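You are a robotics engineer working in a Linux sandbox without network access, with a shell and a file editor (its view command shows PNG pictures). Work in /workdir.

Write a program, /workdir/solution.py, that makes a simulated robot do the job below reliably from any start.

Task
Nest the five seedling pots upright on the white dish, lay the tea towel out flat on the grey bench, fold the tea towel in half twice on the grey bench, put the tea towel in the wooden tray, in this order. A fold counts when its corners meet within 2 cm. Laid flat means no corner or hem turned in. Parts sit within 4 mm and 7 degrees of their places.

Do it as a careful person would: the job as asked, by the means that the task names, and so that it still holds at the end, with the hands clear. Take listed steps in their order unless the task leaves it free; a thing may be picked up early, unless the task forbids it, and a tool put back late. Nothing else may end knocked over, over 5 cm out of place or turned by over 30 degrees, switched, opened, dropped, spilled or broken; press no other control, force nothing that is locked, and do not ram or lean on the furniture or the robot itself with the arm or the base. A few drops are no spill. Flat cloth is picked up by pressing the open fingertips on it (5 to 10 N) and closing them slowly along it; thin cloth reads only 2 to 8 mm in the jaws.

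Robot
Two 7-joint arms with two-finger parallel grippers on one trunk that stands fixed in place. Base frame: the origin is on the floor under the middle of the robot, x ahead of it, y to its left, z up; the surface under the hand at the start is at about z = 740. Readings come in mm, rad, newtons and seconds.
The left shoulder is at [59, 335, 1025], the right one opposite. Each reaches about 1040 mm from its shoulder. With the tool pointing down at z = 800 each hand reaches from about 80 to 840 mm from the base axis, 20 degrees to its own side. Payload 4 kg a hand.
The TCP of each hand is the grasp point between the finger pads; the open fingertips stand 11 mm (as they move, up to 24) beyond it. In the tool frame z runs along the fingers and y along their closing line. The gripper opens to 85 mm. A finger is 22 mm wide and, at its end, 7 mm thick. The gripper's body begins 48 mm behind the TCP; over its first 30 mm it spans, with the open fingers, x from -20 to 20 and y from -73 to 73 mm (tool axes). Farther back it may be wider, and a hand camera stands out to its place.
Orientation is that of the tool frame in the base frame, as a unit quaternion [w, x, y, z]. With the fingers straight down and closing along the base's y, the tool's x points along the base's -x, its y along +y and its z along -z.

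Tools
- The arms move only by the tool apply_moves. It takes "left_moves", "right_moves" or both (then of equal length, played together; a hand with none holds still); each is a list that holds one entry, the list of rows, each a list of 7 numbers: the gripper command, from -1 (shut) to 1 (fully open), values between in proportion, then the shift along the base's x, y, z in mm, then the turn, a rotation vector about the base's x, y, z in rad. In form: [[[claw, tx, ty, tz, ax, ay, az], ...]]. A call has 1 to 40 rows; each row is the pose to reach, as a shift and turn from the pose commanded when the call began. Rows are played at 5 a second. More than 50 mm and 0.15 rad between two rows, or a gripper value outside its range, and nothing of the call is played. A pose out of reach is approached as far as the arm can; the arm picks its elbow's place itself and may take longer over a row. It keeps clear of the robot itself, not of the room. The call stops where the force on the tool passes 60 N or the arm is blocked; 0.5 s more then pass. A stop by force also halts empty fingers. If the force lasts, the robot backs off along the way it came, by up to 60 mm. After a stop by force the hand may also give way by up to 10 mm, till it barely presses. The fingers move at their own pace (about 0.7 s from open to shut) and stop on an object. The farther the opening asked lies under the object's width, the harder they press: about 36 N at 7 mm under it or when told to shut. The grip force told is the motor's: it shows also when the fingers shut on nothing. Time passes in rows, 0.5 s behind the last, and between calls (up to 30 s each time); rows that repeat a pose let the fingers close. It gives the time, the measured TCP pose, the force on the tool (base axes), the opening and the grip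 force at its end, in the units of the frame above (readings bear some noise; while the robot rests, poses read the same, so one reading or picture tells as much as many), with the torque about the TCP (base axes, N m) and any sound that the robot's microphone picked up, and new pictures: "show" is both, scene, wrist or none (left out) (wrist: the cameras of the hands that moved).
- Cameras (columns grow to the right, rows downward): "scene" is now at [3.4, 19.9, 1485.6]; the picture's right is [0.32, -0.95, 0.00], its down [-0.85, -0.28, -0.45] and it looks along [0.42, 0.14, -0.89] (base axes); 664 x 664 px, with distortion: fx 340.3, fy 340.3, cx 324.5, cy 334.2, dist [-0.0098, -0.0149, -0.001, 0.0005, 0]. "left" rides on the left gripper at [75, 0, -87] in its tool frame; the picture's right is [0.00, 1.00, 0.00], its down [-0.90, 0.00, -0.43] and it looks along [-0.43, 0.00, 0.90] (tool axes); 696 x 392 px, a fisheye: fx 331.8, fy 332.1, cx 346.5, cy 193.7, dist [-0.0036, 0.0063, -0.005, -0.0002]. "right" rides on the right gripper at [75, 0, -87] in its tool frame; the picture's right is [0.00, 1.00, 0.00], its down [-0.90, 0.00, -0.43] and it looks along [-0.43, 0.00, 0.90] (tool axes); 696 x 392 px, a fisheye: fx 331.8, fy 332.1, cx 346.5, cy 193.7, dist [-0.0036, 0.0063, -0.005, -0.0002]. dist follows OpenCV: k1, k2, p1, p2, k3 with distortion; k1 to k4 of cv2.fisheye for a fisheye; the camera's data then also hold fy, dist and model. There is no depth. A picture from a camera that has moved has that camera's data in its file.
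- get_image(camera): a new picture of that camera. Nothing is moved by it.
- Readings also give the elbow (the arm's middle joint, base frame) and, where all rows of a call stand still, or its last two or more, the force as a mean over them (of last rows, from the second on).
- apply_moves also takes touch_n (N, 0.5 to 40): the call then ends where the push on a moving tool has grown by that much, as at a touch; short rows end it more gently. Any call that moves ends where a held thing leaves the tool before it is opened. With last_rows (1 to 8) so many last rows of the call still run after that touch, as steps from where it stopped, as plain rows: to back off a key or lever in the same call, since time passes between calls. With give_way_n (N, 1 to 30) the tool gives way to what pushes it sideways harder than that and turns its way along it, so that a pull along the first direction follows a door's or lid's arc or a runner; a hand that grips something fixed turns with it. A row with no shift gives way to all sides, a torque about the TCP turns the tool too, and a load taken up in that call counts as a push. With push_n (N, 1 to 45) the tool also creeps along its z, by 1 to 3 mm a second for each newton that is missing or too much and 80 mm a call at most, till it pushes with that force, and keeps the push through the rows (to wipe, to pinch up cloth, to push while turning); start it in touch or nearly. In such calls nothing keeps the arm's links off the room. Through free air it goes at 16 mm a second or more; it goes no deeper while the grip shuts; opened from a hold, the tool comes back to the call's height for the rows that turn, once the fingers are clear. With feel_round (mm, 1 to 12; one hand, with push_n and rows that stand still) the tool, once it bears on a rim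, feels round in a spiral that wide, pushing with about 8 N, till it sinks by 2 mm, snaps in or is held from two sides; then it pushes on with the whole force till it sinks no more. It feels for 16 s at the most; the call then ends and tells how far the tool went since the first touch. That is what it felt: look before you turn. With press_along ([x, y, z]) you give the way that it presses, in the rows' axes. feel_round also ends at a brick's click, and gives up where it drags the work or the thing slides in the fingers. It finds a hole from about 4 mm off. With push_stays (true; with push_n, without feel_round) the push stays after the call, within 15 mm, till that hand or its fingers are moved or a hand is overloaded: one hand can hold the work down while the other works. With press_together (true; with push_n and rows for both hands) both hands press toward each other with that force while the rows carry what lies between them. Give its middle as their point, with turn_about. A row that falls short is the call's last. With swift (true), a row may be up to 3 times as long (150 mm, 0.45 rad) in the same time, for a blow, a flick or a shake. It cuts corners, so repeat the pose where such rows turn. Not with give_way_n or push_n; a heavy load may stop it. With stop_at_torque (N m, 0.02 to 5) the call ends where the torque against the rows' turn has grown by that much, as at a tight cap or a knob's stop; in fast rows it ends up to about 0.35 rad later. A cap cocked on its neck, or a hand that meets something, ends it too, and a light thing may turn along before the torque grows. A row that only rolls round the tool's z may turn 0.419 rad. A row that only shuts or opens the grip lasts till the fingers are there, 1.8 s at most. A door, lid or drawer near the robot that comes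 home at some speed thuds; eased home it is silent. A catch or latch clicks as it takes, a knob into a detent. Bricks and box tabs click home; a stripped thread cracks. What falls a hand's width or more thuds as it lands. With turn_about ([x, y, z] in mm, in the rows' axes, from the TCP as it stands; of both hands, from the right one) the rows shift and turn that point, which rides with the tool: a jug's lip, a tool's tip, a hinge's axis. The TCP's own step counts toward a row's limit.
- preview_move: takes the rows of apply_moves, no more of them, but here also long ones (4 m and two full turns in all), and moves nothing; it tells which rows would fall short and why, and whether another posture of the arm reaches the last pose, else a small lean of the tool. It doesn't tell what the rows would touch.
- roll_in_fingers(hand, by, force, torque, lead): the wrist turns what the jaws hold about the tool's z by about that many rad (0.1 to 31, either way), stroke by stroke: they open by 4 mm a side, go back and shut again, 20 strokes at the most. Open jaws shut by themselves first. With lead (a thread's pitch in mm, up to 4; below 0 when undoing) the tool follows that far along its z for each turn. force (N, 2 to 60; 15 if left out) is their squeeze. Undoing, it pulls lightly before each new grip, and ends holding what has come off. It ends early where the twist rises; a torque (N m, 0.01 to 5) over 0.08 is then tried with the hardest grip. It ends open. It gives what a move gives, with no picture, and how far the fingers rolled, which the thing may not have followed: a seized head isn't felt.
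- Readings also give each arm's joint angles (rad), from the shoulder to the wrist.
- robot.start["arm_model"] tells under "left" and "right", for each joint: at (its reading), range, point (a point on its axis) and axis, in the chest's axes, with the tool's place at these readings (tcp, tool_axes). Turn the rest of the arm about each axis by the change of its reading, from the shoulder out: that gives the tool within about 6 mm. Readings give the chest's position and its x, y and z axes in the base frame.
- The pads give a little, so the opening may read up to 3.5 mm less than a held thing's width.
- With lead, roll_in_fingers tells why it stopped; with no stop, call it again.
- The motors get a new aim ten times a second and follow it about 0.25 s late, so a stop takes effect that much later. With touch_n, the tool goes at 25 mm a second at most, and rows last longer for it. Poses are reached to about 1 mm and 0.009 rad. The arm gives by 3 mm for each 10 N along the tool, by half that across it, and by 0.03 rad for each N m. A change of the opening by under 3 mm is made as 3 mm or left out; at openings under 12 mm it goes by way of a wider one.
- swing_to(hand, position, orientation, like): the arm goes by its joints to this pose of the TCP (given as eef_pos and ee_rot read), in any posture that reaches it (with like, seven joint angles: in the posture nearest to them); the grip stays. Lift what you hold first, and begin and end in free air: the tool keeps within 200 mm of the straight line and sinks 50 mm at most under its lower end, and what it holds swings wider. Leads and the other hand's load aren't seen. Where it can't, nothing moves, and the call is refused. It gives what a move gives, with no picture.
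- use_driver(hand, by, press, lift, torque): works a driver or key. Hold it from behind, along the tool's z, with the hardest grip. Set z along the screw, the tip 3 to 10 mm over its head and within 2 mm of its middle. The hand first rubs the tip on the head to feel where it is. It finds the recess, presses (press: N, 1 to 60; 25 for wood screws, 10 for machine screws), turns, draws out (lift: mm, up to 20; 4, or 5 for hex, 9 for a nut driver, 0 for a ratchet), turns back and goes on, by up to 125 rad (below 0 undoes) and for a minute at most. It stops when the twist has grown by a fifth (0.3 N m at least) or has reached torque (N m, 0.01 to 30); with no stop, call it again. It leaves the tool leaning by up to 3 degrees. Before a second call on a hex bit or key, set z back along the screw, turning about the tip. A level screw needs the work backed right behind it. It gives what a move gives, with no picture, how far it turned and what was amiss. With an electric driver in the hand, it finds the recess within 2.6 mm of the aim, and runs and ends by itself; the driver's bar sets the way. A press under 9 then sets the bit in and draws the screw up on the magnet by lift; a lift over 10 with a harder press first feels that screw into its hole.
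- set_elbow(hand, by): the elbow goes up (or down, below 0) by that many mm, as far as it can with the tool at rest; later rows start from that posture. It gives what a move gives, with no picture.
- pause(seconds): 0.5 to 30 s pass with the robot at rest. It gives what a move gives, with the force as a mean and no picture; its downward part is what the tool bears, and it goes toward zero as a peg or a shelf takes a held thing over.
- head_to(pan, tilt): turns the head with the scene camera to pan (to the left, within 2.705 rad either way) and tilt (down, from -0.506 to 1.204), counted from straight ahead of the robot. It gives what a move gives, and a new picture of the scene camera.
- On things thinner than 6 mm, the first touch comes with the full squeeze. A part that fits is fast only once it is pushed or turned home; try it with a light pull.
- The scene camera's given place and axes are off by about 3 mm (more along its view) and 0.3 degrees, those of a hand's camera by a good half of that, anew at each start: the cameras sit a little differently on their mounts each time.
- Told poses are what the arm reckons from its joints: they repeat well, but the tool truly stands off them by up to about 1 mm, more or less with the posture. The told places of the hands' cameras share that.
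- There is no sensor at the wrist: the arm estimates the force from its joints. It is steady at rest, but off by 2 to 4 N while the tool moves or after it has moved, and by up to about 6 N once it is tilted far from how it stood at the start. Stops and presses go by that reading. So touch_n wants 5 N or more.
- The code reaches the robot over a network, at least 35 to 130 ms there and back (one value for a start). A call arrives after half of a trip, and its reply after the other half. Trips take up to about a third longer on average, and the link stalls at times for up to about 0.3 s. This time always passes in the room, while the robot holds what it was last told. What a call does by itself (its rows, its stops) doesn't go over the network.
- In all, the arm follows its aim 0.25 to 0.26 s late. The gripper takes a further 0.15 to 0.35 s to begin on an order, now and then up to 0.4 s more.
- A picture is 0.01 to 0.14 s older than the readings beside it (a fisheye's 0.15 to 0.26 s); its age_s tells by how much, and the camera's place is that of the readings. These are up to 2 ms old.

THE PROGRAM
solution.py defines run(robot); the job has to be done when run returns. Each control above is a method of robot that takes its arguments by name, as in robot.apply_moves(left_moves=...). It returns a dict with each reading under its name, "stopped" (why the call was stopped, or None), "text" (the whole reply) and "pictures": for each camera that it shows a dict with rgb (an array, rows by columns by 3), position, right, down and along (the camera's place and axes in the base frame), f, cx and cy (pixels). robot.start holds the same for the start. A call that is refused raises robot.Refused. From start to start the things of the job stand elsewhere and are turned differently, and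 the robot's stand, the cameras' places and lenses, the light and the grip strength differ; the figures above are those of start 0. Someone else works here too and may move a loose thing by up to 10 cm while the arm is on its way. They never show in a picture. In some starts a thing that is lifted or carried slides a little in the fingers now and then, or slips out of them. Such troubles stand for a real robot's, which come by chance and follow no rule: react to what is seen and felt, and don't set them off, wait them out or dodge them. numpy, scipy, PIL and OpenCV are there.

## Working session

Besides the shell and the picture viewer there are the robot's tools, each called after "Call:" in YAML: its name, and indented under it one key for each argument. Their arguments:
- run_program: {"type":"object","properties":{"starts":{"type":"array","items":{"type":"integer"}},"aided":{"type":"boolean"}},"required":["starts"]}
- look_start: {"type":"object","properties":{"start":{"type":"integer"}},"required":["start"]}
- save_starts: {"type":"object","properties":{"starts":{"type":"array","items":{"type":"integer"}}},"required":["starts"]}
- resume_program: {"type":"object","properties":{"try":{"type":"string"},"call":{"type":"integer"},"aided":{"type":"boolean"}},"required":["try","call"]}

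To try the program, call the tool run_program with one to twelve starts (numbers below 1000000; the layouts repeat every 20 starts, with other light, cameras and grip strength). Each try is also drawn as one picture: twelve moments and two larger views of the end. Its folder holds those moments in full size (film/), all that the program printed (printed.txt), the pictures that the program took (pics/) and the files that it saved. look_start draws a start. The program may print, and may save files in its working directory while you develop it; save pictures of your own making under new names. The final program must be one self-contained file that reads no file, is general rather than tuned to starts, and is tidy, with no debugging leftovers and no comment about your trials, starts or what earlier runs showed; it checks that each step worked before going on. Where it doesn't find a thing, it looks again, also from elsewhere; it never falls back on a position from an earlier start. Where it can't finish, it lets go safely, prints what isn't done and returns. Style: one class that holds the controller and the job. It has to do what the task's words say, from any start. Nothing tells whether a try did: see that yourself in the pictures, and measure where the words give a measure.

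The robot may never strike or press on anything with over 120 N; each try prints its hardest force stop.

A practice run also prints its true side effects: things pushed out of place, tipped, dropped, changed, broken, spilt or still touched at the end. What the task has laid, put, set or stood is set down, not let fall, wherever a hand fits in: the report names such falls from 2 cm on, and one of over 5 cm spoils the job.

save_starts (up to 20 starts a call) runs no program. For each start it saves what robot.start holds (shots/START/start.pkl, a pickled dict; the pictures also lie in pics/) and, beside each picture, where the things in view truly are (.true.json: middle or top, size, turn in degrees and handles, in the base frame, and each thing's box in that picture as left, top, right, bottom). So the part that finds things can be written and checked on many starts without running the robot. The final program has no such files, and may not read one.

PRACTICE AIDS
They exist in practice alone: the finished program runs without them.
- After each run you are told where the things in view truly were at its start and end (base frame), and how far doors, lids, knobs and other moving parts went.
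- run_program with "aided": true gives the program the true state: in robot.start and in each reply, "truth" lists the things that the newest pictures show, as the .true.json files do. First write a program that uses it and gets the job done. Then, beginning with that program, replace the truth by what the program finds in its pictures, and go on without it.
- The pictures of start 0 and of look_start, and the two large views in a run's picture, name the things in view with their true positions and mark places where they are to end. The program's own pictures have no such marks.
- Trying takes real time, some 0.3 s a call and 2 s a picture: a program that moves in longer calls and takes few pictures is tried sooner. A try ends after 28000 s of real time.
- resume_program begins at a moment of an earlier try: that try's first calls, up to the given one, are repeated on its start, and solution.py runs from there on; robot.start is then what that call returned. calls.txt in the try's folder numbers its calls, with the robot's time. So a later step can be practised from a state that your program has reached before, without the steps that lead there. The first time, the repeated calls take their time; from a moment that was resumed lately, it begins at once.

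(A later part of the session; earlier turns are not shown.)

```bash
cd /workdir; sed -n 481,900p dev/main.py
```

```text
        goals, legs = {hand: self.state(hand) for hand in ways}, []
        for k in range(max(map(len, ways.values()))):
            points = {hand: way[min(k, len(way) - 1)] for hand, way in ways.items()}
            goals = {hand: np.where(np.isnan(points[hand]), goals[hand], points[hand]) for hand in ways}
            legs.append(goals)
        while legs:
            rows = [{hand: self.state(hand) for hand in ways}]
            while legs and len(rows) <= 34:
                here, there = rows[-1], legs[0]
                change = [abs(there[hand] - here[hand]) for hand in ways]
                count = int(np.ceil(max(max(np.hypot(c[0], c[1]) / step, (c[2] + c[3]) / 0.14, 1) for c in change)))
                fits = min(count, 35 - len(rows))
                rows += [{hand: here[hand] + (there[hand] - here[hand]) * (k + 1) / count for hand in ways}
                         for k in range(fits)]
                if fits == count:
                    legs.pop(0)
            if not self.play(rows + ([] if legs else rows[-1:] * hold), options):
                return False
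            if legs and self.miss(rows[-1]) > 40:
                raise Trouble("a pose is out of reach")
        if not options and self.miss(goals) > 25:
            raise Trouble("a pose is out of reach")
        return True

    def play(self, rows, options):
        moves = {}
        for hand in rows[0]:
            start, facing = tool_frame(rows[0][hand])
            lines = []
            for row in rows[1:]:
                tcp, turn = tool_frame(row[hand])
                claw = np.clip(row[hand][4].real / 42.5 - 1, -1, 1)
                lines.append([float(x) for x in (claw, *(tcp - start), *(turn * facing.inv()).as_rotvec())])
            moves[hand + "_moves"] = [lines]
        try:
            self.now = self.robot.apply_moves(**moves, **options)
        except self.robot.Refused as refusal:
            raise Trouble(f"a move was refused: {refusal}") from refusal
        for hand, last in rows[-1].items():
            self.gap[hand] = last[4].real
            self.yaw[hand] = (self.yaw[hand] + last[2].real) / 2
        stopped = self.now["stopped"] or ""
        if "left the tool" in stopped:
            rest = rows[min(int(re.search(r"\d+", stopped + "1").group()), len(rows) - 1):]
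            return self.move({hand: [row[hand] for row in rest] for hand in rows[0]}, **options)
        return not stopped

    def miss(self, goals):
        return max(np.hypot(*abs(self.state(hand) - goal)[:2]) for hand, goal in goals.items())

    def go(self, hand, *way, **options):
        return self.move({hand: way}, **options)

    def travel(self, ways, **options):
        """A move that nothing should stop."""
        if not self.move(ways, **options):
            raise Trouble(self.now["stopped"])

    def look(self, camera):
        return with_layers(self.robot.get_image(camera=camera)["pictures"][camera])

    def lean_for(self, hand, at, z, toward, lean=0):
        """Adds to a lean the least in one direction with which a hand reaches a place."""
        for angle in sorted(np.arange(-10, 20) * 0.05, key=abs):
            total = lean + angle * toward
            wrist = at - WRIST * np.sin(abs(total)) * unit(total) - SHOULDER[hand]
            if 262 < np.hypot(abs(wrist), z + WRIST * np.cos(abs(total)) - SHOULDER_Z) < 700:
                return total
        raise Trouble("a place is out of reach")

    def over(self, hand, at, z, yaw, gap=np.nan, lean=0):
        """A pose that leans as far as the reach needs, if possible so that its closing line stays level."""
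        with suppress(Trouble):
            return pose(at, z, yaw, self.lean_for(hand, at, z, heading(yaw), lean), gap)
        return self.reaching(hand, at, z, yaw, lean, gap)

    def reaching(self, hand, at, z, yaw, lean, gap=np.nan):
        """A pose that leans further, in line with the arm, where the reach needs it."""
        return pose(at, z, yaw, self.lean_for(hand, at, z, unit(at - SHOULDER[hand]), lean), gap)

    def rise(self, hand, z):
        return pose(z=max(z, self.height(hand)))

    def twisted(self, hand):
        joints = self.now[hand + "_joint angles"]
        return joints[1] < -0.15 or abs(joints[2]) > 1.1 or joints[5] < 0

    def swing(self, hand, like):
        with suppress(self.robot.Refused):
            self.now = self.robot.swing_to(hand=hand, position=self.now[hand + "_eef_pos"],
                                           orientation=self.now[hand + "_ee_rot"], like=like)

    def unwind(self, hand, twist=0.0):
        """Turns a nearly upright upper arm back about its own axis; the hand stays where it is."""
        joints = self.now[hand + "_joint angles"]
        if abs(joints[2] - twist) > 0.4:
            self.swing(hand, [float(np.angle(heading(joints[0] - joints[2] + twist))), abs(joints[1]), twist, *joints[3:]])

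    def park(self, *hands):
        try:
            self.travel({hand: [self.rise(hand, 930), pose(450 + 560j * SIDE[hand], 1000, -1.2 * SIDE[hand], 0, 85)]
                         for hand in hands})
        finally:
            for hand in filter(self.twisted, hands):
                self.swing(hand, REST)

    def locate_tray(self):
        for pan, nod in ((0.1, 1.0), (-0.25, 1.1), (0.4, 0.9)):
            self.now = self.robot.head_to(pan=pan, tilt=nod)
            self.tray = find_tray(self.look("scene"))
            if self.tray:
                return
        for at in (450 - 250j, 450 + 0j):
            self.travel({"right": [self.over("right", at, 1080, INWARD["right"], 85)]}, hold=1)
            self.tray = find_tray(self.look("right"))
            self.park("right")
            if self.tray:
                return
        raise Trouble("the tray does not show")

    # The pots

    def stack_top(self, count):
        return BENCH + DISH_FLOOR + POT_HEIGHT + POT_PITCH * (count - 1)

    def rim(self, pic, layer, guess, z, radius, spread):
        """Fits a rim in a picture of the left hand, allowing for how its camera sits."""
        centre, z, share = fit_rim(pic, layer, guess, z, radius, spread)
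        return centre - self.skew * heading(self.yaw["left"]), z, share

    def overview(self, around):
        self.travel({"left": [self.rise("left", 900), self.over("left", around - 20j, 1050, -np.pi / 2, 85)]}, hold=1)
        return self.look("left")

    def locate_dish(self):
        """Finds the dish from two opposite sides, which also shows how far off the camera sits."""
        self.now = self.robot.head_to(pan=0.25, tilt=1.0)
        pots = find_pots(self.look("scene"), BENCH + POT_HEIGHT)
        around = np.mean(pots) if pots else 450 + 450j
        for shift in (80, 100 - 120j, 100 + 120j, -60):
            pic = self.overview(around + shift)
            self.dish, score = find_dish(pic, around, 300)
            if score > 0.7:
                break
        else:
            raise Trouble("the dish does not show")
        self.edge = find_edge(pic, camera_place(pic))
        self.skew, seen = 0, []
        for yaw in (-np.pi / 2, np.pi / 2):
            self.travel({"left": [pose(self.dish - 50 * heading(yaw), 850, yaw, 0)]}, hold=2)
            pic = self.look("left")
            self.dish, _ = find_dish(pic, self.dish, 110)
            seen.append(self.rim(pic, "light", self.dish, BENCH + DISH_HEIGHT, DISH_RADIUS, 2.6)[0])
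        if abs(seen[1] - seen[0]) < 12:
            self.dish, self.skew = np.mean(seen), (seen[1] - seen[0]) / 2j

    def locate_stack(self, pic):
        """Follows the dish if it has been moved, and counts the pots on it by the height of the top rim."""
        if self.nested:
            top = self.stack_top(self.nested)
            fits = [self.rim(pic, "red", pot, top, POT_RADIUS, 2.2) for pot in find_pots(pic, top) if abs(pot - self.dish) < 110]
            fits = [fit for fit in fits if fit[2] > 0.6 and fit[1] < self.height("left") - 10]
            if not fits:
                raise Trouble("the stack does not show")
            centre, z, _ = min(fits, key=lambda fit: abs(fit[0] - self.dish) + 3 * abs(fit[1] - top))
            self.nested = int(np.clip(round((z - self.stack_top(0)) / POT_PITCH), 1, POTS))
        else:
            centre, score = find_dish(pic, self.dish, 110)
            if score < 0.6:
                raise Trouble("the dish does not show")
            centre = self.rim(pic, "light", centre, BENCH + DISH_HEIGHT, DISH_RADIUS, 2.6)[0]
        if abs(centre - self.dish) > 4:
            self.dish = centre
        if not self.nested:
            self.seat = self.dish

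    def loose_pots(self, pic):
        """The pots that a picture shows beside the stack, the nearest to it first."""
        rim, top = BENCH + POT_HEIGHT, self.stack_top(self.nested)
        stack = self.dish + (self.dish - camera_place(pic)) * (top - rim) / (pic["position"][2] - top)
        pots = [pot for pot in find_pots(pic, rim) if min(abs(pot - self.dish), abs(pot - stack)) > 55]
        return sorted(pots, key=lambda pot: abs(pot - self.dish))

    def survey_stack(self):
        if self.nested:
            z, yaw = self.stack_top(POTS) + 50, -np.pi / 2
            self.travel({"left": [self.rise("left", z), pose(self.dish - 55 * heading(yaw), z, yaw, 0, 85)]}, hold=1)
            with suppress(Trouble):
                return self.locate_stack(self.look("left"))
            with suppress(Trouble):
                return self.locate_stack(self.overview(self.dish - 50j))
        self.locate_dish()
        self.nested = 0

    def nest_pots(self):
        pots = []
        for attempt in range(6 * POTS):
            try:
                if not pots or self.nested == POTS:
                    self.survey_stack()
                    if self.nested == POTS:
                        if not 4 < abs(self.dish - self.seat) < 20:
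                            return
                        self.unstack()
                    around = self.dish - 70 + 20j + (attempt > 0) * 90 * heading(2.4 * attempt)
                    pots = self.loose_pots(self.overview(around)) or self.loose_pots(self.look("scene"))
                if pots:
                    self.set_pot(*self.take_pot(pots.pop(0), pots))
            except Trouble as trouble:
                print("Trying a pot again:", trouble)
                pots = []
                if self.twisted("left"):
                    self.withdraw("left")
        raise Trouble("not all pots could be nested")

    def unstack(self):
        """Sets the pots on the bench again, for when the stack may have slid on its dish."""
        for spot in self.dish + 110 * np.array([-2 + 1j, -2, -1 + 1j, -1, 1j]):
            top = self.stack_top(self.nested)
            self.travel({"left": [self.rise("left", top + 25), pose(self.dish, top + 25, 0, 0, 74)]})
            self.go("left", pose(z=top - 14), step=5, touch_n=8)
            self.go("left", pose(gap=52))
            self.travel({"left": [pose(z=top + POT_HEIGHT + 5)]}, step=20)
            self.nested -= 1
            self.lower_pot(spot, BENCH + POT_HEIGHT, 0)
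        self.locate_dish()

    def take_pot(self, pot, others, tries=3):
        """Grips a pot by its collar, after standing it up if it has fallen; gives its place and the hand's yaw."""
        def room(yaw):
            fingers = pot + heading(yaw) * np.array([11 + 48j, -11 + 48j, 11 - 48j, -11 - 48j])
            return min(abs(fingers[:, None] - [*others, self.dish]).min(), POT_RADIUS + 22) - abs(yaw)

        yaw = max(np.linspace(-np.pi / 2, np.pi / 2, 13), key=room)
        rim = BENCH + POT_HEIGHT
        clear = max(rim, self.stack_top(self.nested)) + 25
        self.travel({"left": [self.rise("left", clear), self.over("left", pot, clear, yaw, 74), pose(z=rim + 35)]}, hold=1)
        pic = self.look("left")
        fits = [self.rim(pic, "red", seen, rim, POT_RADIUS, 1.8) for seen in find_pots(pic, rim)
                if abs(seen - pot) < 75 and abs(seen - self.dish) > 40]
        standing = min((centre for centre, z, share in fits if share > 0.6 and abs(z - rim) < 12),
                       key=lambda centre: abs(centre - pot), default=None)
        if standing is None or abs(standing - pot) > 25:
            if not tries:
                raise Trouble("a pot does not stay in place")
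            return self.take_pot(standing or self.right_pot(*self.survey_fallen(pot), others), others, tries - 1)
        pot = standing
        self.travel({"left": [self.over("left", pot, rim + 8, yaw)]})
        self.go("left", pose(pot, rim - 17), step=5, touch_n=8)
        if self.height("left") < rim - 12:
            self.go("left", pose(gap=52))
        if not self.has_pot():
            self.go("left", pose(gap=74))
            raise Trouble("the pot was missed")
        return pot, yaw

    def survey_fallen(self, pot):
        """Looks at a pot that is not upright, from the side away from the stack if it lies close to it."""
        top = self.stack_top(self.nested)
        if abs(pot - self.dish) < 100:
            clear, yaw = max(top, BENCH + POT_HEIGHT) + 30, np.clip(np.angle(pot - self.dish), -2.0, 2.0)
            self.travel({"left": [self.rise("left", clear), self.over("left", pot, clear, yaw)]}, hold=1)
        stack = [cone(self.dish, ((BENCH + 42, 33), (z, size))) for z, size in ((BENCH, 22), (top, 33))]
        collar, mouth = fit_fallen_pot(self.look("left"), pot, stack if self.nested else [])
        return collar - self.skew * heading(self.yaw["left"]), mouth

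    def clearance(self, at, yaw, lean):
        """How far the body and the camera of the left hand keep from the stack, its fingertips being at a place."""
        stack = (self.dish - at + 100 * lean) / heading(yaw)
        camera = 75 if (lean / heading(yaw)).real < 0.5 else 0
        return abs(stack - np.clip(stack.real, 0, camera) - 1j * np.clip(stack.imag, -45, 45)) - 30 - POT_RADIUS

    def plan_righting(self, collar, mouth):
        """The yaw and lean in which to take a fallen pot, and how far to tip it then.

        Only a hand that leans over the mouth can tip it. Where that is out of reach, the pot is first laid better.
        """
        bearing = np.angle(collar - SHOULDER["left"])
        if mouth is None:
            grips = [(turn, -0.4, LYING_TILT) for turn in (0, 0.7, -0.7, 1.4, -1.4)]
        else:
            turn = np.angle(heading(mouth - bearing))
            turns = sorted((turn, turn - np.pi * np.sign(turn)), key=abs)
            grips = [(turn, -0.4, LYING_TILT), *((t, lean * np.cos(t - turn), 0) for lean in (0, 0.6) for t in turns)]
        plans = []
        for turn, lean, tip in grips:
            yaw = bearing + turn
            lean = self.over("left", collar, BENCH + 20, yaw, lean=lean * heading(yaw))[3]
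            if abs(turn) < (1.5 if tip else 2.4) and (lean / heading(yaw)).real + tip < 1.35:
                plans.append((yaw, lean, tip))
        return max(plans or [(yaw, lean, 0)], key=lambda plan: min(self.clearance(collar, *plan[:2]), 0))

    def right_pot(self, collar, mouth, others):
        """Takes a fallen pot by its collar and sets it down one step nearer to upright; gives its new place."""
        yaw, lean, tip = self.plan_righting(collar, mouth)
        z = BENCH + (POT_COLLAR + 1 if mouth is None else LYING_COLLAR)
        clear = max(self.stack_top(self.nested), BENCH + POT_HEIGHT) + 55
        before = grip(collar, z, yaw, lean, -45)
        self.travel({"left": [self.rise("left", clear), self.over("left", before[0], clear, yaw, 78, lean), before]})
        self.go("left", grip(collar, z, yaw, lean, 12), step=5, touch_n=10)
        self.go("left", pose(gap=52))
        if not self.has_pot():
            self.go("left", pose(gap=78))
            raise Trouble("a fallen pot was missed")
        spot = max(self.dish + np.array([110 + 120j, 190 + 60j]), key=lambda spot: abs(spot - np.array(others)).min(initial=90))
        turned = -0.6 + (np.pi if mouth is not None and np.cos(mouth - yaw) < 0 else 0)
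        lean *= heading(turned - yaw)
        carried, tipped = (self.over("left", spot, clear, turned, lean=lean + more * heading(turned))[3] for more in (0, tip))
        self.travel({"left": [pose(z=clear), grip(spot, clear + 12, turned, carried, 12),
                              *(grip(spot, z, turned, tipped, 12) for z in (clear, BENCH + POT_HEIGHT + 6))]})
        self.go("left", pose(z=self.height("left") - 40), step=3, touch_n=5)
        self.go("left", pose(gap=76))
        self.travel({"left": [grip(self.place("left"), self.height("left"), turned, tipped, -60), pose(z=clear)]}, step=25)
        return spot

    def has_pot(self):
        return 54.5 < self.opening("left") < 62

    def set_pot(self, source, yaw):
        """Nests the held pot; it goes back where it came from if the stack is not found."""
        carry = max(self.stack_top(self.nested), BENCH + POT_HEIGHT) + POT_HEIGHT - 3
        self.travel({"left": [pose(z=carry), pose(self.dish - 55 * heading(yaw), carry, yaw, 0)]}, hold=1)
        if not self.has_pot():
            raise Trouble("the pot slipped out")
        try:
            self.locate_stack(self.look("left"))
        except Trouble:
            self.lower_pot(source, BENCH + POT_HEIGHT, yaw)
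            raise
        self.lower_pot(self.dish, self.stack_top(self.nested + 1), yaw)
        self.nested += 1

    def lower_pot(self, at, rim, yaw):
        self.travel({"left": [self.over("left", at, self.height("left"), yaw)]})
        self.go("left", self.over("left", at, rim - 21, yaw), step=5, touch_n=5)
        self.go("left", pose(gap=72))
        self.travel({"left": [pose(z=rim + 28)]})

    # Holding cloth

    def press(self, spots, gap, push=9.0, layers=1):
        """Presses the fingertips on the cloth; spots holds a place, a yaw and a lean for each hand."""
        if "left" in spots and self.clearance(*spots["left"]) < 0:
            raise Trouble("the towel lies too close to the pots")
        touch = np.interp(gap, [0, 30, 45, 60, 85], [1.5, 1, -0.5, -3.7, -12]) + BENCH + 2.5 * layers
        self.travel({hand: [self.over(hand, at, touch + z, yaw, gap, lean) for z in (45, 5)]
                     for hand, (at, yaw, lean) in spots.items()})
        self.bear_down(spots, push)

    def bear_down(self, hands, push):
        for _ in range(4):
            self.move({hand: [pose()] for hand in hands}, hold=2, push_n=push)
            if all(self.now[hand + "_contact_force"][2] > push - 3 for hand in hands):
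                return

    def pinch(self, spots, gap, push=9.0, layers=1):
        self.press(spots, gap, push, layers)
        self.move({hand: [pose(gap=0)] for hand in spots}, push_n=push)

    def holds(self, hand):
        return self.opening(hand) > 1.1

    def carry(self, ways, **options):
        self.travel(ways, **options)
        if not all(map(self.holds, ways)):
            raise Trouble("the towel slipped out")

    def pair(self, middle, half, z, lean=0, slope=0, shy=0):
        """Poses of both hands side by side, their cameras toward each other; the left one may shy from the pots."""
        step, rise = 1j * half * np.cos(slope), half * np.sin(slope)
        return [self.reaching("left", middle + step, z + rise, INWARD["left"], lean + 1j * shy),
                self.reaching("right", middle - step, z - rise, INWARD["right"], lean)]

    def carry_pairs(self, pairs, **options):
        self.carry(dict(zip(HANDS, zip(*pairs))), **options)

    # Laying the towel flat

    def grab_heap(self):
        """Pinches the towel with the left hand; a folded one by one layer if possible, so that it falls open."""
        cells = grid(self.edge, 760, -450, 700, 3.0)
        for pan, nod in ((0.1, 1.0), (0.6, 1.1), (-0.4, 1.1)):
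            self.now = self.robot.head_to(pan=pan, tilt=nod)
            spots = cells[sample(self.look("scene"), "blue", level(BENCH + 20)(cells)) > 0.5]
            if len(spots) > 20:
                break
        else:
            raise Trouble("the towel does not show")
        for shift, gap in ((0, 34), (-25 + 25j, 34), (0, 60))[0 if self.folded else 2:]:
            at = spots[abs(spots - spots.mean() - shift).argmin()]
            *above, low = (self.over("left", at, z, -np.pi / 4, gap)
                           for z in (min(self.height("left"), 930), 830, BENCH - 8))
            self.travel({"left": above})
            self.go("left", low, step=5, touch_n=5)
            self.move({"left": [pose(gap=0)]}, push_n=7)
            if gap == 60 or 1.8 <= self.opening("left") < 3.1:
                return
            self.go("left", pose(z=self.height("left") + 12), pose(gap=gap), pose(z=830), hold=1)

    def lift(self, hand):
        """Lifts the towel, away from the robot and from the pots."""
        at = complex(max(self.place(hand).real, 400), min(self.place(hand).imag, self.dish.imag - 190))
        self.carry({hand: [pose(at, 950), pose(z=1150, lean=0.7 * unit(at - SHOULDER[hand]))]}, step=35)

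    def aloft(self, holder, z, bearing=1.2):
        yaw = -bearing * SIDE[holder]
        return pose(FOOT, z, yaw, 1.5 * heading(yaw))

    def hoist(self, holder, z, bearing=1.2):
        self.carry({holder: [self.aloft(holder, z, bearing)]}, step=35)
        self.unwind(holder)

    def find_tip(self, holder, facing):
        """Lowers the hanging towel in steps before the other hand's camera, till its lowest tip is located."""
        taker = OTHER[holder]
        self.travel({taker: [pose(FOOT - 170 * facing, 935, np.angle(facing), 1.58 * facing, 85)]}, hold=8)
        pic = self.look(taker)
        plane, cells = upright(FOOT, 1j * facing), grid(-180, 180, 850, 1050, 1.5)
        outlines, heights = [], []
        for z in range(1570, 1000, -40):
```

```bash
cd /workdir; sed -n 901,1308p dev/main.py
```

```text
            self.carry({holder: [pose(FOOT, z)]}, step=20, hold=2)
            before, pic = pic, self.look(taker)
            outlines.append(hanging_outline(before, pic, plane, cells))
            heights.append(self.height(holder))
            tip = lowest_tip(outlines[-3:], heights[-3:], pic["position"], plane, cells) if len(heights) > 2 else None
            if tip is not None and 890 < tip[2] < 1030:
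                return complex(*tip[:2]), tip[2]
            if outlines[-1].min() < 865:
                break
        return None

    def take_lowest(self, holder):
        """Hangs the towel from one hand and takes its lowest corner with the other; gives the length between."""
        if time.time() > self.deadline:
            raise Trouble("the time has run out")
        taker = OTHER[holder]
        for above, below in ((1.2, 1.3), (0.4, 1.5), (0.8, 1.2), (0.1, 1.4)):
            if above != 1.2:
                self.carry({holder: [pose(z=1580)]}, step=35)
            self.hoist(holder, 1610, above)
            facing = heading(-below * SIDE[taker])
            tip = self.find_tip(holder, facing)
            if tip is None:
                continue
            at, z = tip[0], tip[1] + 21
            self.travel({taker: [pose(at - 90 * facing, z), pose(at + 22 * facing, z)]}, step=30)
            self.go(taker, pose(gap=0))
            if self.holds(taker):
                self.go(holder, pose(z=min(self.height(holder) + 110, 1615)), step=5, touch_n=5)
                top = self.height(holder)
                dip = [self.over(holder, FOOT, top - 15, -turn * SIDE[holder]) for turn in (above, 1.2) if above != 1.2 and top < 1450]
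                self.carry({holder: [*dip, self.aloft(holder, top - 15)], taker: [pose()]})
                return np.hypot(abs(self.place(taker) - FOOT), top - self.height(taker))
            self.go(taker, pose(gap=85))
            self.travel({taker: [pose(at - 120 * facing)]})
        raise Trouble("the towel's lowest corner could not be taken")

    def hand_over(self, holder, length):
        """Brings the lower hand over the upper one, which lets go where the towel falls clear of the bench."""
        taker, side = OTHER[holder], 1j * SIDE[holder]
        low, high = self.height(taker), 1420
        self.carry({holder: [pose(FOOT + 100 * side, low + 0.8 * length), pose(z=high - 0.45 * length)],
                    taker: [pose(FOOT - 60 * side, low + 0.1 * length), pose(z=high)]}, step=35)
        self.go(holder, pose(gap=85))
        self.travel({holder: [pose(FOOT + 200 * side)]})
        if self.twisted(holder):
            self.park(holder)

    def take_diagonal(self):
        """Passes the towel from hand to hand till they hold opposite corners; gives the length between."""
        holder = "left"
        self.grab_heap()
        self.lift(holder)
        self.folded = False
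        for turn in range(5):
            length = self.take_lowest(holder)
            if turn and length > 558 - 12 * turn:
                return length
            if turn > 1 and length < 420:
                break
            self.hand_over(holder, length)
            holder = OTHER[holder]
        raise Trouble("the towel does not hang open")

    def lay_diagonal(self, length, free):
        """Lays the towel down from two opposite corners, so that the other two stick out; one hand lets go.

        Gives the place where the corner that shares a hem with the left one is expected.
        """
        half = length / 2 - 12
        y = 1j * (min(self.dish.imag + 5, {"left": 470, "right": 360}[free]) - half)

        def both(x, z, left, right):
            return [self.reaching("left", x + y + 1j * half, z, -1.1, -1j * left),
                    self.reaching("right", x + y - 1j * half, z, np.pi / 2, 1j * right)]

        self.carry_pairs([both(540, 1130, 0.2, 0.4)], step=35, hold=2)
        self.carry_pairs([both(590, 1090, 0.2, 0.4), both(460, 1000, 0.2, 0.3), both(350, 900, 0.3, 0.2),
                          both(260, 800, 0.35, 0)], step=28)
        peak = self.place("left") + 163 - 160j
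        self.go(free, pose(z=785))
        self.go(free, pose(gap=60))
        self.travel({free: [pose(self.place(free) + 50j * SIDE[free], 850), pose(z=930, gap=0)]})
        return peak

    def take_peak(self, hand, length):
        """Exchanges a hand's grip on the hanging towel for a neat one, on a corner that sticks out."""
        for attempt in range(3):
            peak = self.lay_diagonal(self.retake(hand) if attempt else length, hand)
            self.travel({hand: [self.reaching(hand, peak - 3 - 18j, 950, 1.5 * np.pi - PEAK, 0)]}, hold=1)
            with suppress(Trouble):
                corner = find_corner(self.look(hand), peak, -1, -PEAK + np.arange(-6, 7) * 0.08, 100, 16, 0.9)
                if corner.out:
                    spot = corner.at + corner.axis * (TAIL - 26j)
                    self.pinch({hand: (spot, np.angle(-corner.axis) + np.pi / 2, 0)}, 2 * TAIL + 5)
                    if self.holds(hand):
                        return
        raise Trouble("no corner of the towel sticks out")

    def retake(self, hand):
        """Lets one hand go, lifts the towel by the other and takes its lowest corner again."""
        self.withdraw(hand)
        self.lift(OTHER[hand])
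        length = self.take_lowest(OTHER[hand])
        if length < 480:
            raise Trouble("the towel does not hang open")
        return length

    def room(self):
        """From where to where the bench is free between tray and dish."""
        centre, axis, length, width = self.tray
        return centre.imag + abs(axis.imag) * length / 2 + abs(axis.real) * width / 2, self.dish.imag - DISH_RADIUS

    def lane(self):
        return 1j * (np.mean(self.room()) - 5)

    def hang(self):
        """Lifts the towel by two corners of a hem and draws that hem straight; gives half the hands' distance."""
        y = self.lane()
        self.carry({hand: [pose(z=self.height(hand) + 90)] for hand in HANDS}, step=30)
        self.carry_pairs([self.pair(450 + y - 20j, 125, 1030, 0.1), self.pair(540 + y, 125, 1290, 1.0)], step=35)
        wide = self.pair(540 + y, 175, 1290, 1.0)
        self.move({hand: [end] for hand, end in zip(HANDS, wide)}, step=5, touch_n=5)
        return abs(self.place("left") - self.place("right")) / 2 - 5

    def spread(self):
        """Lays the hanging towel down toward the robot, its free hem trailing."""
        half, y = self.hang(), self.lane()
        self.carry_pairs([self.pair(730 + y, half, 1290, 1.25)], step=22, hold=3)
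        way = [(720, 1225, 1.2), (615, 1168, 0.9), (450, 1030, 0.4), (310, 870, 0), (self.edge + 25, 765, 0)]
        self.carry_pairs([self.pair(x + y, half, z, lean) for x, z, lean in way], step=22)
        self.move({hand: [pose(gap=60)] for hand in HANDS})
        self.travel({hand: [pose(self.place(hand) - 10, 790), pose(z=850)] for hand in HANDS}, step=20)
        if any(map(self.twisted, HANDS)):
            self.park(*HANDS)
        self.unwind("right", -0.3)

    def slide(self, starts, middle):
        """Slides the towel under the shut fingertips, till they are side by side about a middle."""
        self.press({hand: (starts[hand], 0, 0) for hand in HANDS}, 0, push=6)
        half = abs(starts["left"] - starts["right"]) / 2 + 1
        self.move({hand: [self.reaching(hand, middle + 1j * SIDE[hand] * half, self.height(hand), 0, 0)] for hand in HANDS},
                  step=10, push_n=6)
        self.travel({hand: [pose(z=800)] for hand in HANDS}, step=20)

    def view_sides(self, x, z):
        """Pictures of the towel's two long edges, each with the place where that edge is expected."""
        places = {hand: x + self.lane() + 135j * SIDE[hand] for hand in HANDS}
        self.travel({hand: [self.rise(hand, 890), self.over(hand, at, z, INWARD[hand], 85)] for hand, at in places.items()}, hold=1)
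        return {hand: (self.look(hand), at) for hand, at in places.items()}

    def smooth(self):
        """Lets the near hem fall open over the bench's edge, then draws the towel back by its far hem."""
        y = self.lane()
        self.slide({hand: self.edge + 145 + y + 105j * SIDE[hand] for hand in HANDS}, self.edge + 25 + y)
        corners = {}
        for hand, (pic, guess) in self.view_sides(self.edge + 310, 900).items():
            with suppress(Trouble):
                corners[hand] = find_corner(pic, guess, SIDE[hand], np.pi + np.arange(-6, 7) * 0.07, 120)
        if not corners:
            raise Trouble("the towel's far hem does not show")
        hem = max(HEM[corner.white] for corner in corners.values())
        starts = {hand: at + axis * (HEM[white] - hem + 18 + 62j * SIDE[hand]) for hand, (at, axis, white, _) in corners.items()}
        if len(starts) < 2 or not side_by_side(starts["left"], starts["right"], WIDTH - 124):
            hand = max(starts, key=lambda hand: (corners[hand].out, SIDE[hand] * (starts[hand] - y).imag))
            starts[hand] += 20j * SIDE[hand]
            starts[OTHER[hand]] = starts[hand] - 175j * SIDE[hand]
            y += 40j * SIDE[hand]
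        too_close = max(starts["left"].imag + 115 - self.dish.imag, 0)
        starts["left"] -= 1j * too_close
        y -= 0.5j * too_close
        self.slide(starts, self.edge + 24 + LENGTH - 18 + y)

    def survey_flat(self):
        """Checks that the towel lies flat; gives the corners of its far hem and of its near one."""
        views = self.view_sides(self.edge + 18 + LENGTH / 2, 960)
        hems = [{hand: find_corner(pic, middle + way * 220, way * SIDE[hand], np.angle(-way) + np.arange(-7, 8) * 0.06, 100)
                 for hand, (pic, middle) in views.items()} for way in (1, -1)]
        if not lies_flat(*hems):
            raise Trouble("the towel does not lie flat")
        return hems

    def flatten(self):
        """Gets two corners of a hem neatly into the hands and lays the towel out from them; gives its hems."""
        self.take_peak("left", self.take_diagonal())
        self.take_peak("right", self.retake("right"))
        self.spread()
        self.smooth()
        return self.survey_flat()

    # Folding

    def fold_once(self, hems):
        """Lifts the towel by the middles of its long edges and lays it down doubled; gives the crease's middle."""
        far, near = ({hand: corner.at for hand, corner in hem.items()} for hem in hems)
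        axis = unit(sum(far.values()) - sum(near.values()))
        middle = np.mean([*far.values(), *near.values()]) + 2 * axis
        half = abs(far["left"] + near["left"] - far["right"] - near["right"]) / 4 - 22
        shy = np.clip((95 + middle.imag + half - self.dish.imag) / 130, 0, 0.3)
        self.pinch({hand: (middle + 1j * SIDE[hand] * half * axis, INWARD[hand] + np.angle(axis), 1j * axis * shy * (hand == "left"))
                    for hand in HANDS}, 50)
        low, high = self.room()
        y = 1j * min(max(230, low + WIDTH / 2 + 15), high - WIDTH / 2 - 18)
        self.carry({hand: [pose(z=BENCH + 100)] for hand in HANDS}, step=20)
        self.carry_pairs([self.pair(at, half, z, shy=shy) for at, z in ((middle, 1010), (540 + y, 1050))], step=25)
        self.carry_pairs([self.pair(540 + y, half, 1050, slope=slope, shy=shy) for slope in SWAY], step=25, hold=2)
        self.carry_pairs([self.pair(690 + y, half, 990, 0.6, shy=shy)], step=25, hold=3)
        way = [(660, 970, 0.6), (570, 952, 0.5), (470, 920, 0.3), (330, 770, 0.1), (305, 750, 0.1)]
        self.carry_pairs([self.pair(x + y, half, z, lean, shy=shy) for x, z, lean in way], step=20)
        self.move({hand: [pose(gap=40)] for hand in HANDS})
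        self.travel({hand: [pose(self.place(hand) - 10, 790), pose(z=850)] for hand in HANDS}, step=25)
        self.folded = True
        return 290 + y

    def survey_half(self, crease, white):
        """Checks the first fold; gives the places for both hands on the line midway between the long edges."""
        self.travel({hand: [self.rise(hand, 900), self.over(hand, crease + 150 + 205j * SIDE[hand], 915, INWARD[hand], 85)]
                     for hand in HANDS}, hold=1)
        reach = {}
        for hand, side in SIDE.items():
            pic, edge = self.look(hand), crease + 0.5j * side * WIDTH
            window = (-30, 200, *sorted((-30 * side, 70 * side)))
            first = edge + FOLDED_LENGTH - HEM[white]
            end, _, quality = find_stripes(pic, level(BENCH + 5), 5, side * WIDTH, window, first - 85 - 20j * side, 24,
                                           np.pi + np.arange(-3, 4) * 0.04)
            if quality < 0.7 or abs((end - first).real) > 7:
                raise Trouble("the first fold is not in the middle")
            reach[hand] = stripe_reach(pic, BENCH + 4, edge, 1j * side)
        if abs(reach["left"] + reach["right"] - 7).max() > 14:
            raise Trouble("the corners of the first fold do not meet")
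        near, far = 0.5j * (reach["left"] - reach["right"] - 3)
        return {"left": crease + FOLDED_LENGTH - 28 + far, "right": crease + 24 + near}

    def in_line(self, middle, half, z, axis, lean=0):
        """Poses of both hands on a line that points away from the robot, the left hand farther off.

        The right hand does not lean back under the left arm.
        """
        leans = {"left": 1j * lean - 0.1, "right": 1j * max(lean, 0) + 0.1}
        return [self.reaching(hand, middle + SIDE[hand] * half * axis, z, np.angle(axis), axis * leans[hand]) for hand in HANDS]

    def enter_line(self, places, axis, gap, lean=0):
        """Brings the hands over two places, one behind the other; gives the spots at which to press."""
        self.unwind("left", -0.3)
        waiting = {"left": places["left"] + 20 * axis, "right": places["right"] + 20 - 220j}
        self.travel({hand: [self.rise(hand, 900), self.reaching(hand, at, 900, np.angle(axis), -0.1 * SIDE[hand] * axis, gap)]
                     for hand, at in waiting.items()})
        return {hand: (at, np.angle(axis), axis * (1j * lean - 0.1 * SIDE[hand])) for hand, at in places.items()}

    def leave_line(self, way):
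        """Lifts the open hands off the cloth and takes them apart; the right one stays near."""
        states = {hand: self.state(hand) for hand in HANDS}
        self.travel({hand: [pose(at + way, 800), self.reaching(hand, at + way, 880, yaw, lean)]
                     for hand, (at, _, yaw, lean, _) in states.items()}, step=25)
        self.travel({"right": [pose(self.place("right") - 180j + 20)], "left": [pose(z=930)]})
        self.travel({"left": [pose(self.place("left") + 200j + 30)]})
        self.park("left")

    def fold_again(self, places):
        """Lifts the doubled towel by its middle line and lays it down beside the tray; gives its middle and axis."""
        middle, span = (places["left"] + places["right"]) / 2, places["left"] - places["right"]
        axis, half = unit(span), abs(span) / 2
        self.pinch(self.enter_line(places, axis, 80), 80, layers=2)
        lift = [self.in_line(middle + 1j * y, half, z, axis, lean) for y, z, lean in ((0, 790, 0), (10, 860, 0.45), (20, 915, 0.8))]
        centre, along, _, width = self.tray
        axis = heading(0.65 * np.angle(along))
        end = centre + 1j * along * (width / 2 + 12) + 90j * axis
        self.carry_pairs([*lift, self.in_line(end + 225j * axis, half, 902, axis, 1.0)], step=20, hold=4)
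        way = [(205, 880, 1.0), (140, 865, 1.0), (85, 842, 0.85), (20, 775, 0.55), (0, 757, 0.5)]
        self.carry_pairs([self.in_line(end + 1j * axis * y, half, z, axis, lean) for y, z, lean in way], step=16)
        self.move({hand: [pose(gap=30)] for hand in HANDS})
        self.travel({hand: [pose(self.place(hand) - 45j * axis)] for hand in HANDS}, step=12)
        self.leave_line(-5j)
        return end + (6 + 40j) * axis, axis

    def survey_quarter(self, middle, axis, white, z):
        """Measures the twice folded towel from above; gives the picture too."""
        view = self.over("right", middle + axis * (28 + 10j), 950, np.angle(1j * axis), 85, 0.25j * axis)
        self.travel({"right": [self.rise("right", 900), view]}, hold=1)
        pic = self.look("right")
        return find_quarter(pic, middle, axis, white, z), pic

    def fold(self, hems):
        """Folds the flat towel twice on the bench; gives its measures."""
        white = hems[0]["left"].white
        places = self.survey_half(self.fold_once(hems), white)
        quarter, _ = self.survey_quarter(*self.fold_again(places), white, BENCH + 11)
        if not corners_meet(quarter) or quarter.fringe < 3:
            raise Trouble("the corners of the second fold are not seen to meet")
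        return quarter

    # The tray

    def draw_in(self, crease, axis):
        """Takes the folded towel by its crease and draws it over the rim into the tray.

        One finger of each hand holds the cloth down, and the other sweeps the crease up to it.
        """
        gap, push, half = 64, 14, 96
        centre, along, _, width = self.tray
        if min(((crease + side * half * axis - centre) / along).imag for side in (1, -1)) < width / 2 + 30:
            raise Trouble("the folded towel lies too close to the tray")
        at = crease + 1j * axis * (gap - 9)
        self.press(self.enter_line({hand: at + axis * (half * SIDE[hand] - 0.5j * gap) for hand in HANDS}, axis, gap, 0.07), gap, push, 2)
        gaps = [*range(gap - 11, 8, -11), 0]
        self.move({hand: [pose(self.place(hand) + 0.5j * axis * (gap - now), gap=now) for now in gaps] for hand in HANDS}, hold=3, push_n=push)
        self.carry({hand: [pose(z=BENCH + 30)] for hand in HANDS}, step=10)
        way = [(165, 812, -0.3), (60, 812, -0.3), (10, 785, -0.2), (-25, 761, -0.05), (-45, 754, 0)]
        self.carry_pairs([self.in_line(centre + 1j * along * y, half, z, along, lean) for y, z, lean in way], step=10, hold=2)
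        self.move({hand: [pose(self.place(hand) - 0.5j * along * gap, gap=gap) for gap in (14, 24, 34, 44, 54)] for hand in HANDS}, hold=3)
        self.leave_line(0)

    def check_tray(self):
        """Slides the tray back by its far side if the towel has dragged it along."""
        centre, along, *_ = self.tray
        self.park("right")
        self.locate_tray()
        now, axis, _, width = self.tray
        if abs(now - centre) < 20:
            self.tray = centre, along, *self.tray[2:]
            return
        start, end = (at - 1j * way * (width / 2 - 4) for at, way in ((now, axis), (centre, along)))
        self.travel({"right": [self.over("right", start, z, np.angle(axis), 50) for z in (900, BENCH + 50)]})
        self.go("right", pose(z=BENCH + 16), step=5, touch_n=8)
        self.go("right", pose(gap=0))
        self.go("right", self.over("right", end, self.height("right"), np.angle(along)), step=6)
        self.go("right", pose(gap=40))
        raise Trouble("the towel dragged the tray")

    def square_up(self, quarter):
        """Slides the towel across the tray, till the side of the tray lines its open edges up; gives the shift."""
        centre, along, *_ = self.tray
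        at = quarter.crease + quarter.axis * (45 + 32j)
        shift = along * 1j * (TRAY_INSIDE / 2 - 8 - ((quarter.corner.at - centre) / along).imag)
        self.travel({"right": [self.over("right", at, z, np.angle(1j * quarter.axis), 85) for z in (820, BENCH + 12)]})
        self.bear_down(["right"], 8)
        self.go("right", pose(self.place("right") + shift), step=6, push_n=8)
        self.travel({"right": [pose(z=800)]}, step=20)
        return shift

    def stow(self, quarter):
        """Puts the folded towel in the tray, and checks that its corners still meet there."""
        self.park(*HANDS)
        self.locate_tray()
        self.draw_in(quarter.crease, quarter.axis)
        self.check_tray()
        centre, along, *_ = self.tray
        middle, white, z = centre + (-8 + 2j) * along, quarter.corner.white, BENCH + 17
        quarter, pic = self.survey_quarter(middle, along, white, z)
        if quarter.fringe > 10:
            quarter, pic = self.survey_quarter(middle + self.square_up(quarter), along, white, z)
        if not corners_meet(quarter) or overhang(pic, quarter.corner, z) > 11.5:
            raise Trouble("the corners do not meet in the tray")

    # The whole job

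    def let_go(self):
        """Sets down whatever cloth is held and takes the hands clear."""
        self.now = self.robot.pause(seconds=0.5)
        holding = [hand for hand in HANDS if self.gap[hand] < 1 and self.holds(hand) and self.height(hand) > BENCH + 60]
        holder = max(holding, key=self.height, default=None)
        others = sorted(set(HANDS) - {holder}, key=lambda hand: -SIDE[hand] * self.place(hand).imag)
        with suppress(Trouble):
            self.move({hand: [pose(gap=70)] for hand in others})
        for hand in others:
            self.withdraw(hand)
        if holder:
            with suppress(Trouble):
                y, yaw = self.lane(), INWARD[holder] / 2
                self.hoist(holder, max(self.height(holder), 1400))
                self.travel({holder: [pose(FOOT + y), self.reaching(holder, 520 + y, 1150, yaw, 0.6 * heading(yaw)),
                                      self.over(holder, 480 + y, 950, yaw), self.over(holder, 400 + y, 785, yaw)]}, step=30)
            self.withdraw(holder)

    def withdraw(self, hand):
        for _ in range(3):
            with suppress(Trouble):
                self.go(hand, pose(gap=85))
                return self.park(hand)

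    def handle_towel(self):
        """Lays the towel out, folds it and stows it; where a check fails, it is shaken out and begun again."""
        while time.time() < self.deadline:
            try:
                self.locate_tray()
                return self.stow(self.fold(self.flatten()))
            except Trouble as trouble:
                print("Starting the towel again:", trouble)
                self.let_go()
        raise Trouble("the time has run out")

    def work(self):
        steps = [("nesting the pots", self.nest_pots),
                 ("laying out, folding and stowing the towel", self.handle_towel),
                 ("the last check of the pots", self.nest_pots)]
        try:
            self.park(*HANDS)
            while steps:
                steps[0][1]()
                steps.pop(0)
                self.park(*HANDS)
        except (Trouble, self.robot.Refused) as trouble:
            print("Not done:", "; ".join(name for name, _ in steps) or "parking the hands", f"({trouble})")
            self.let_go()


def run(robot):
    Job(robot).work()
```

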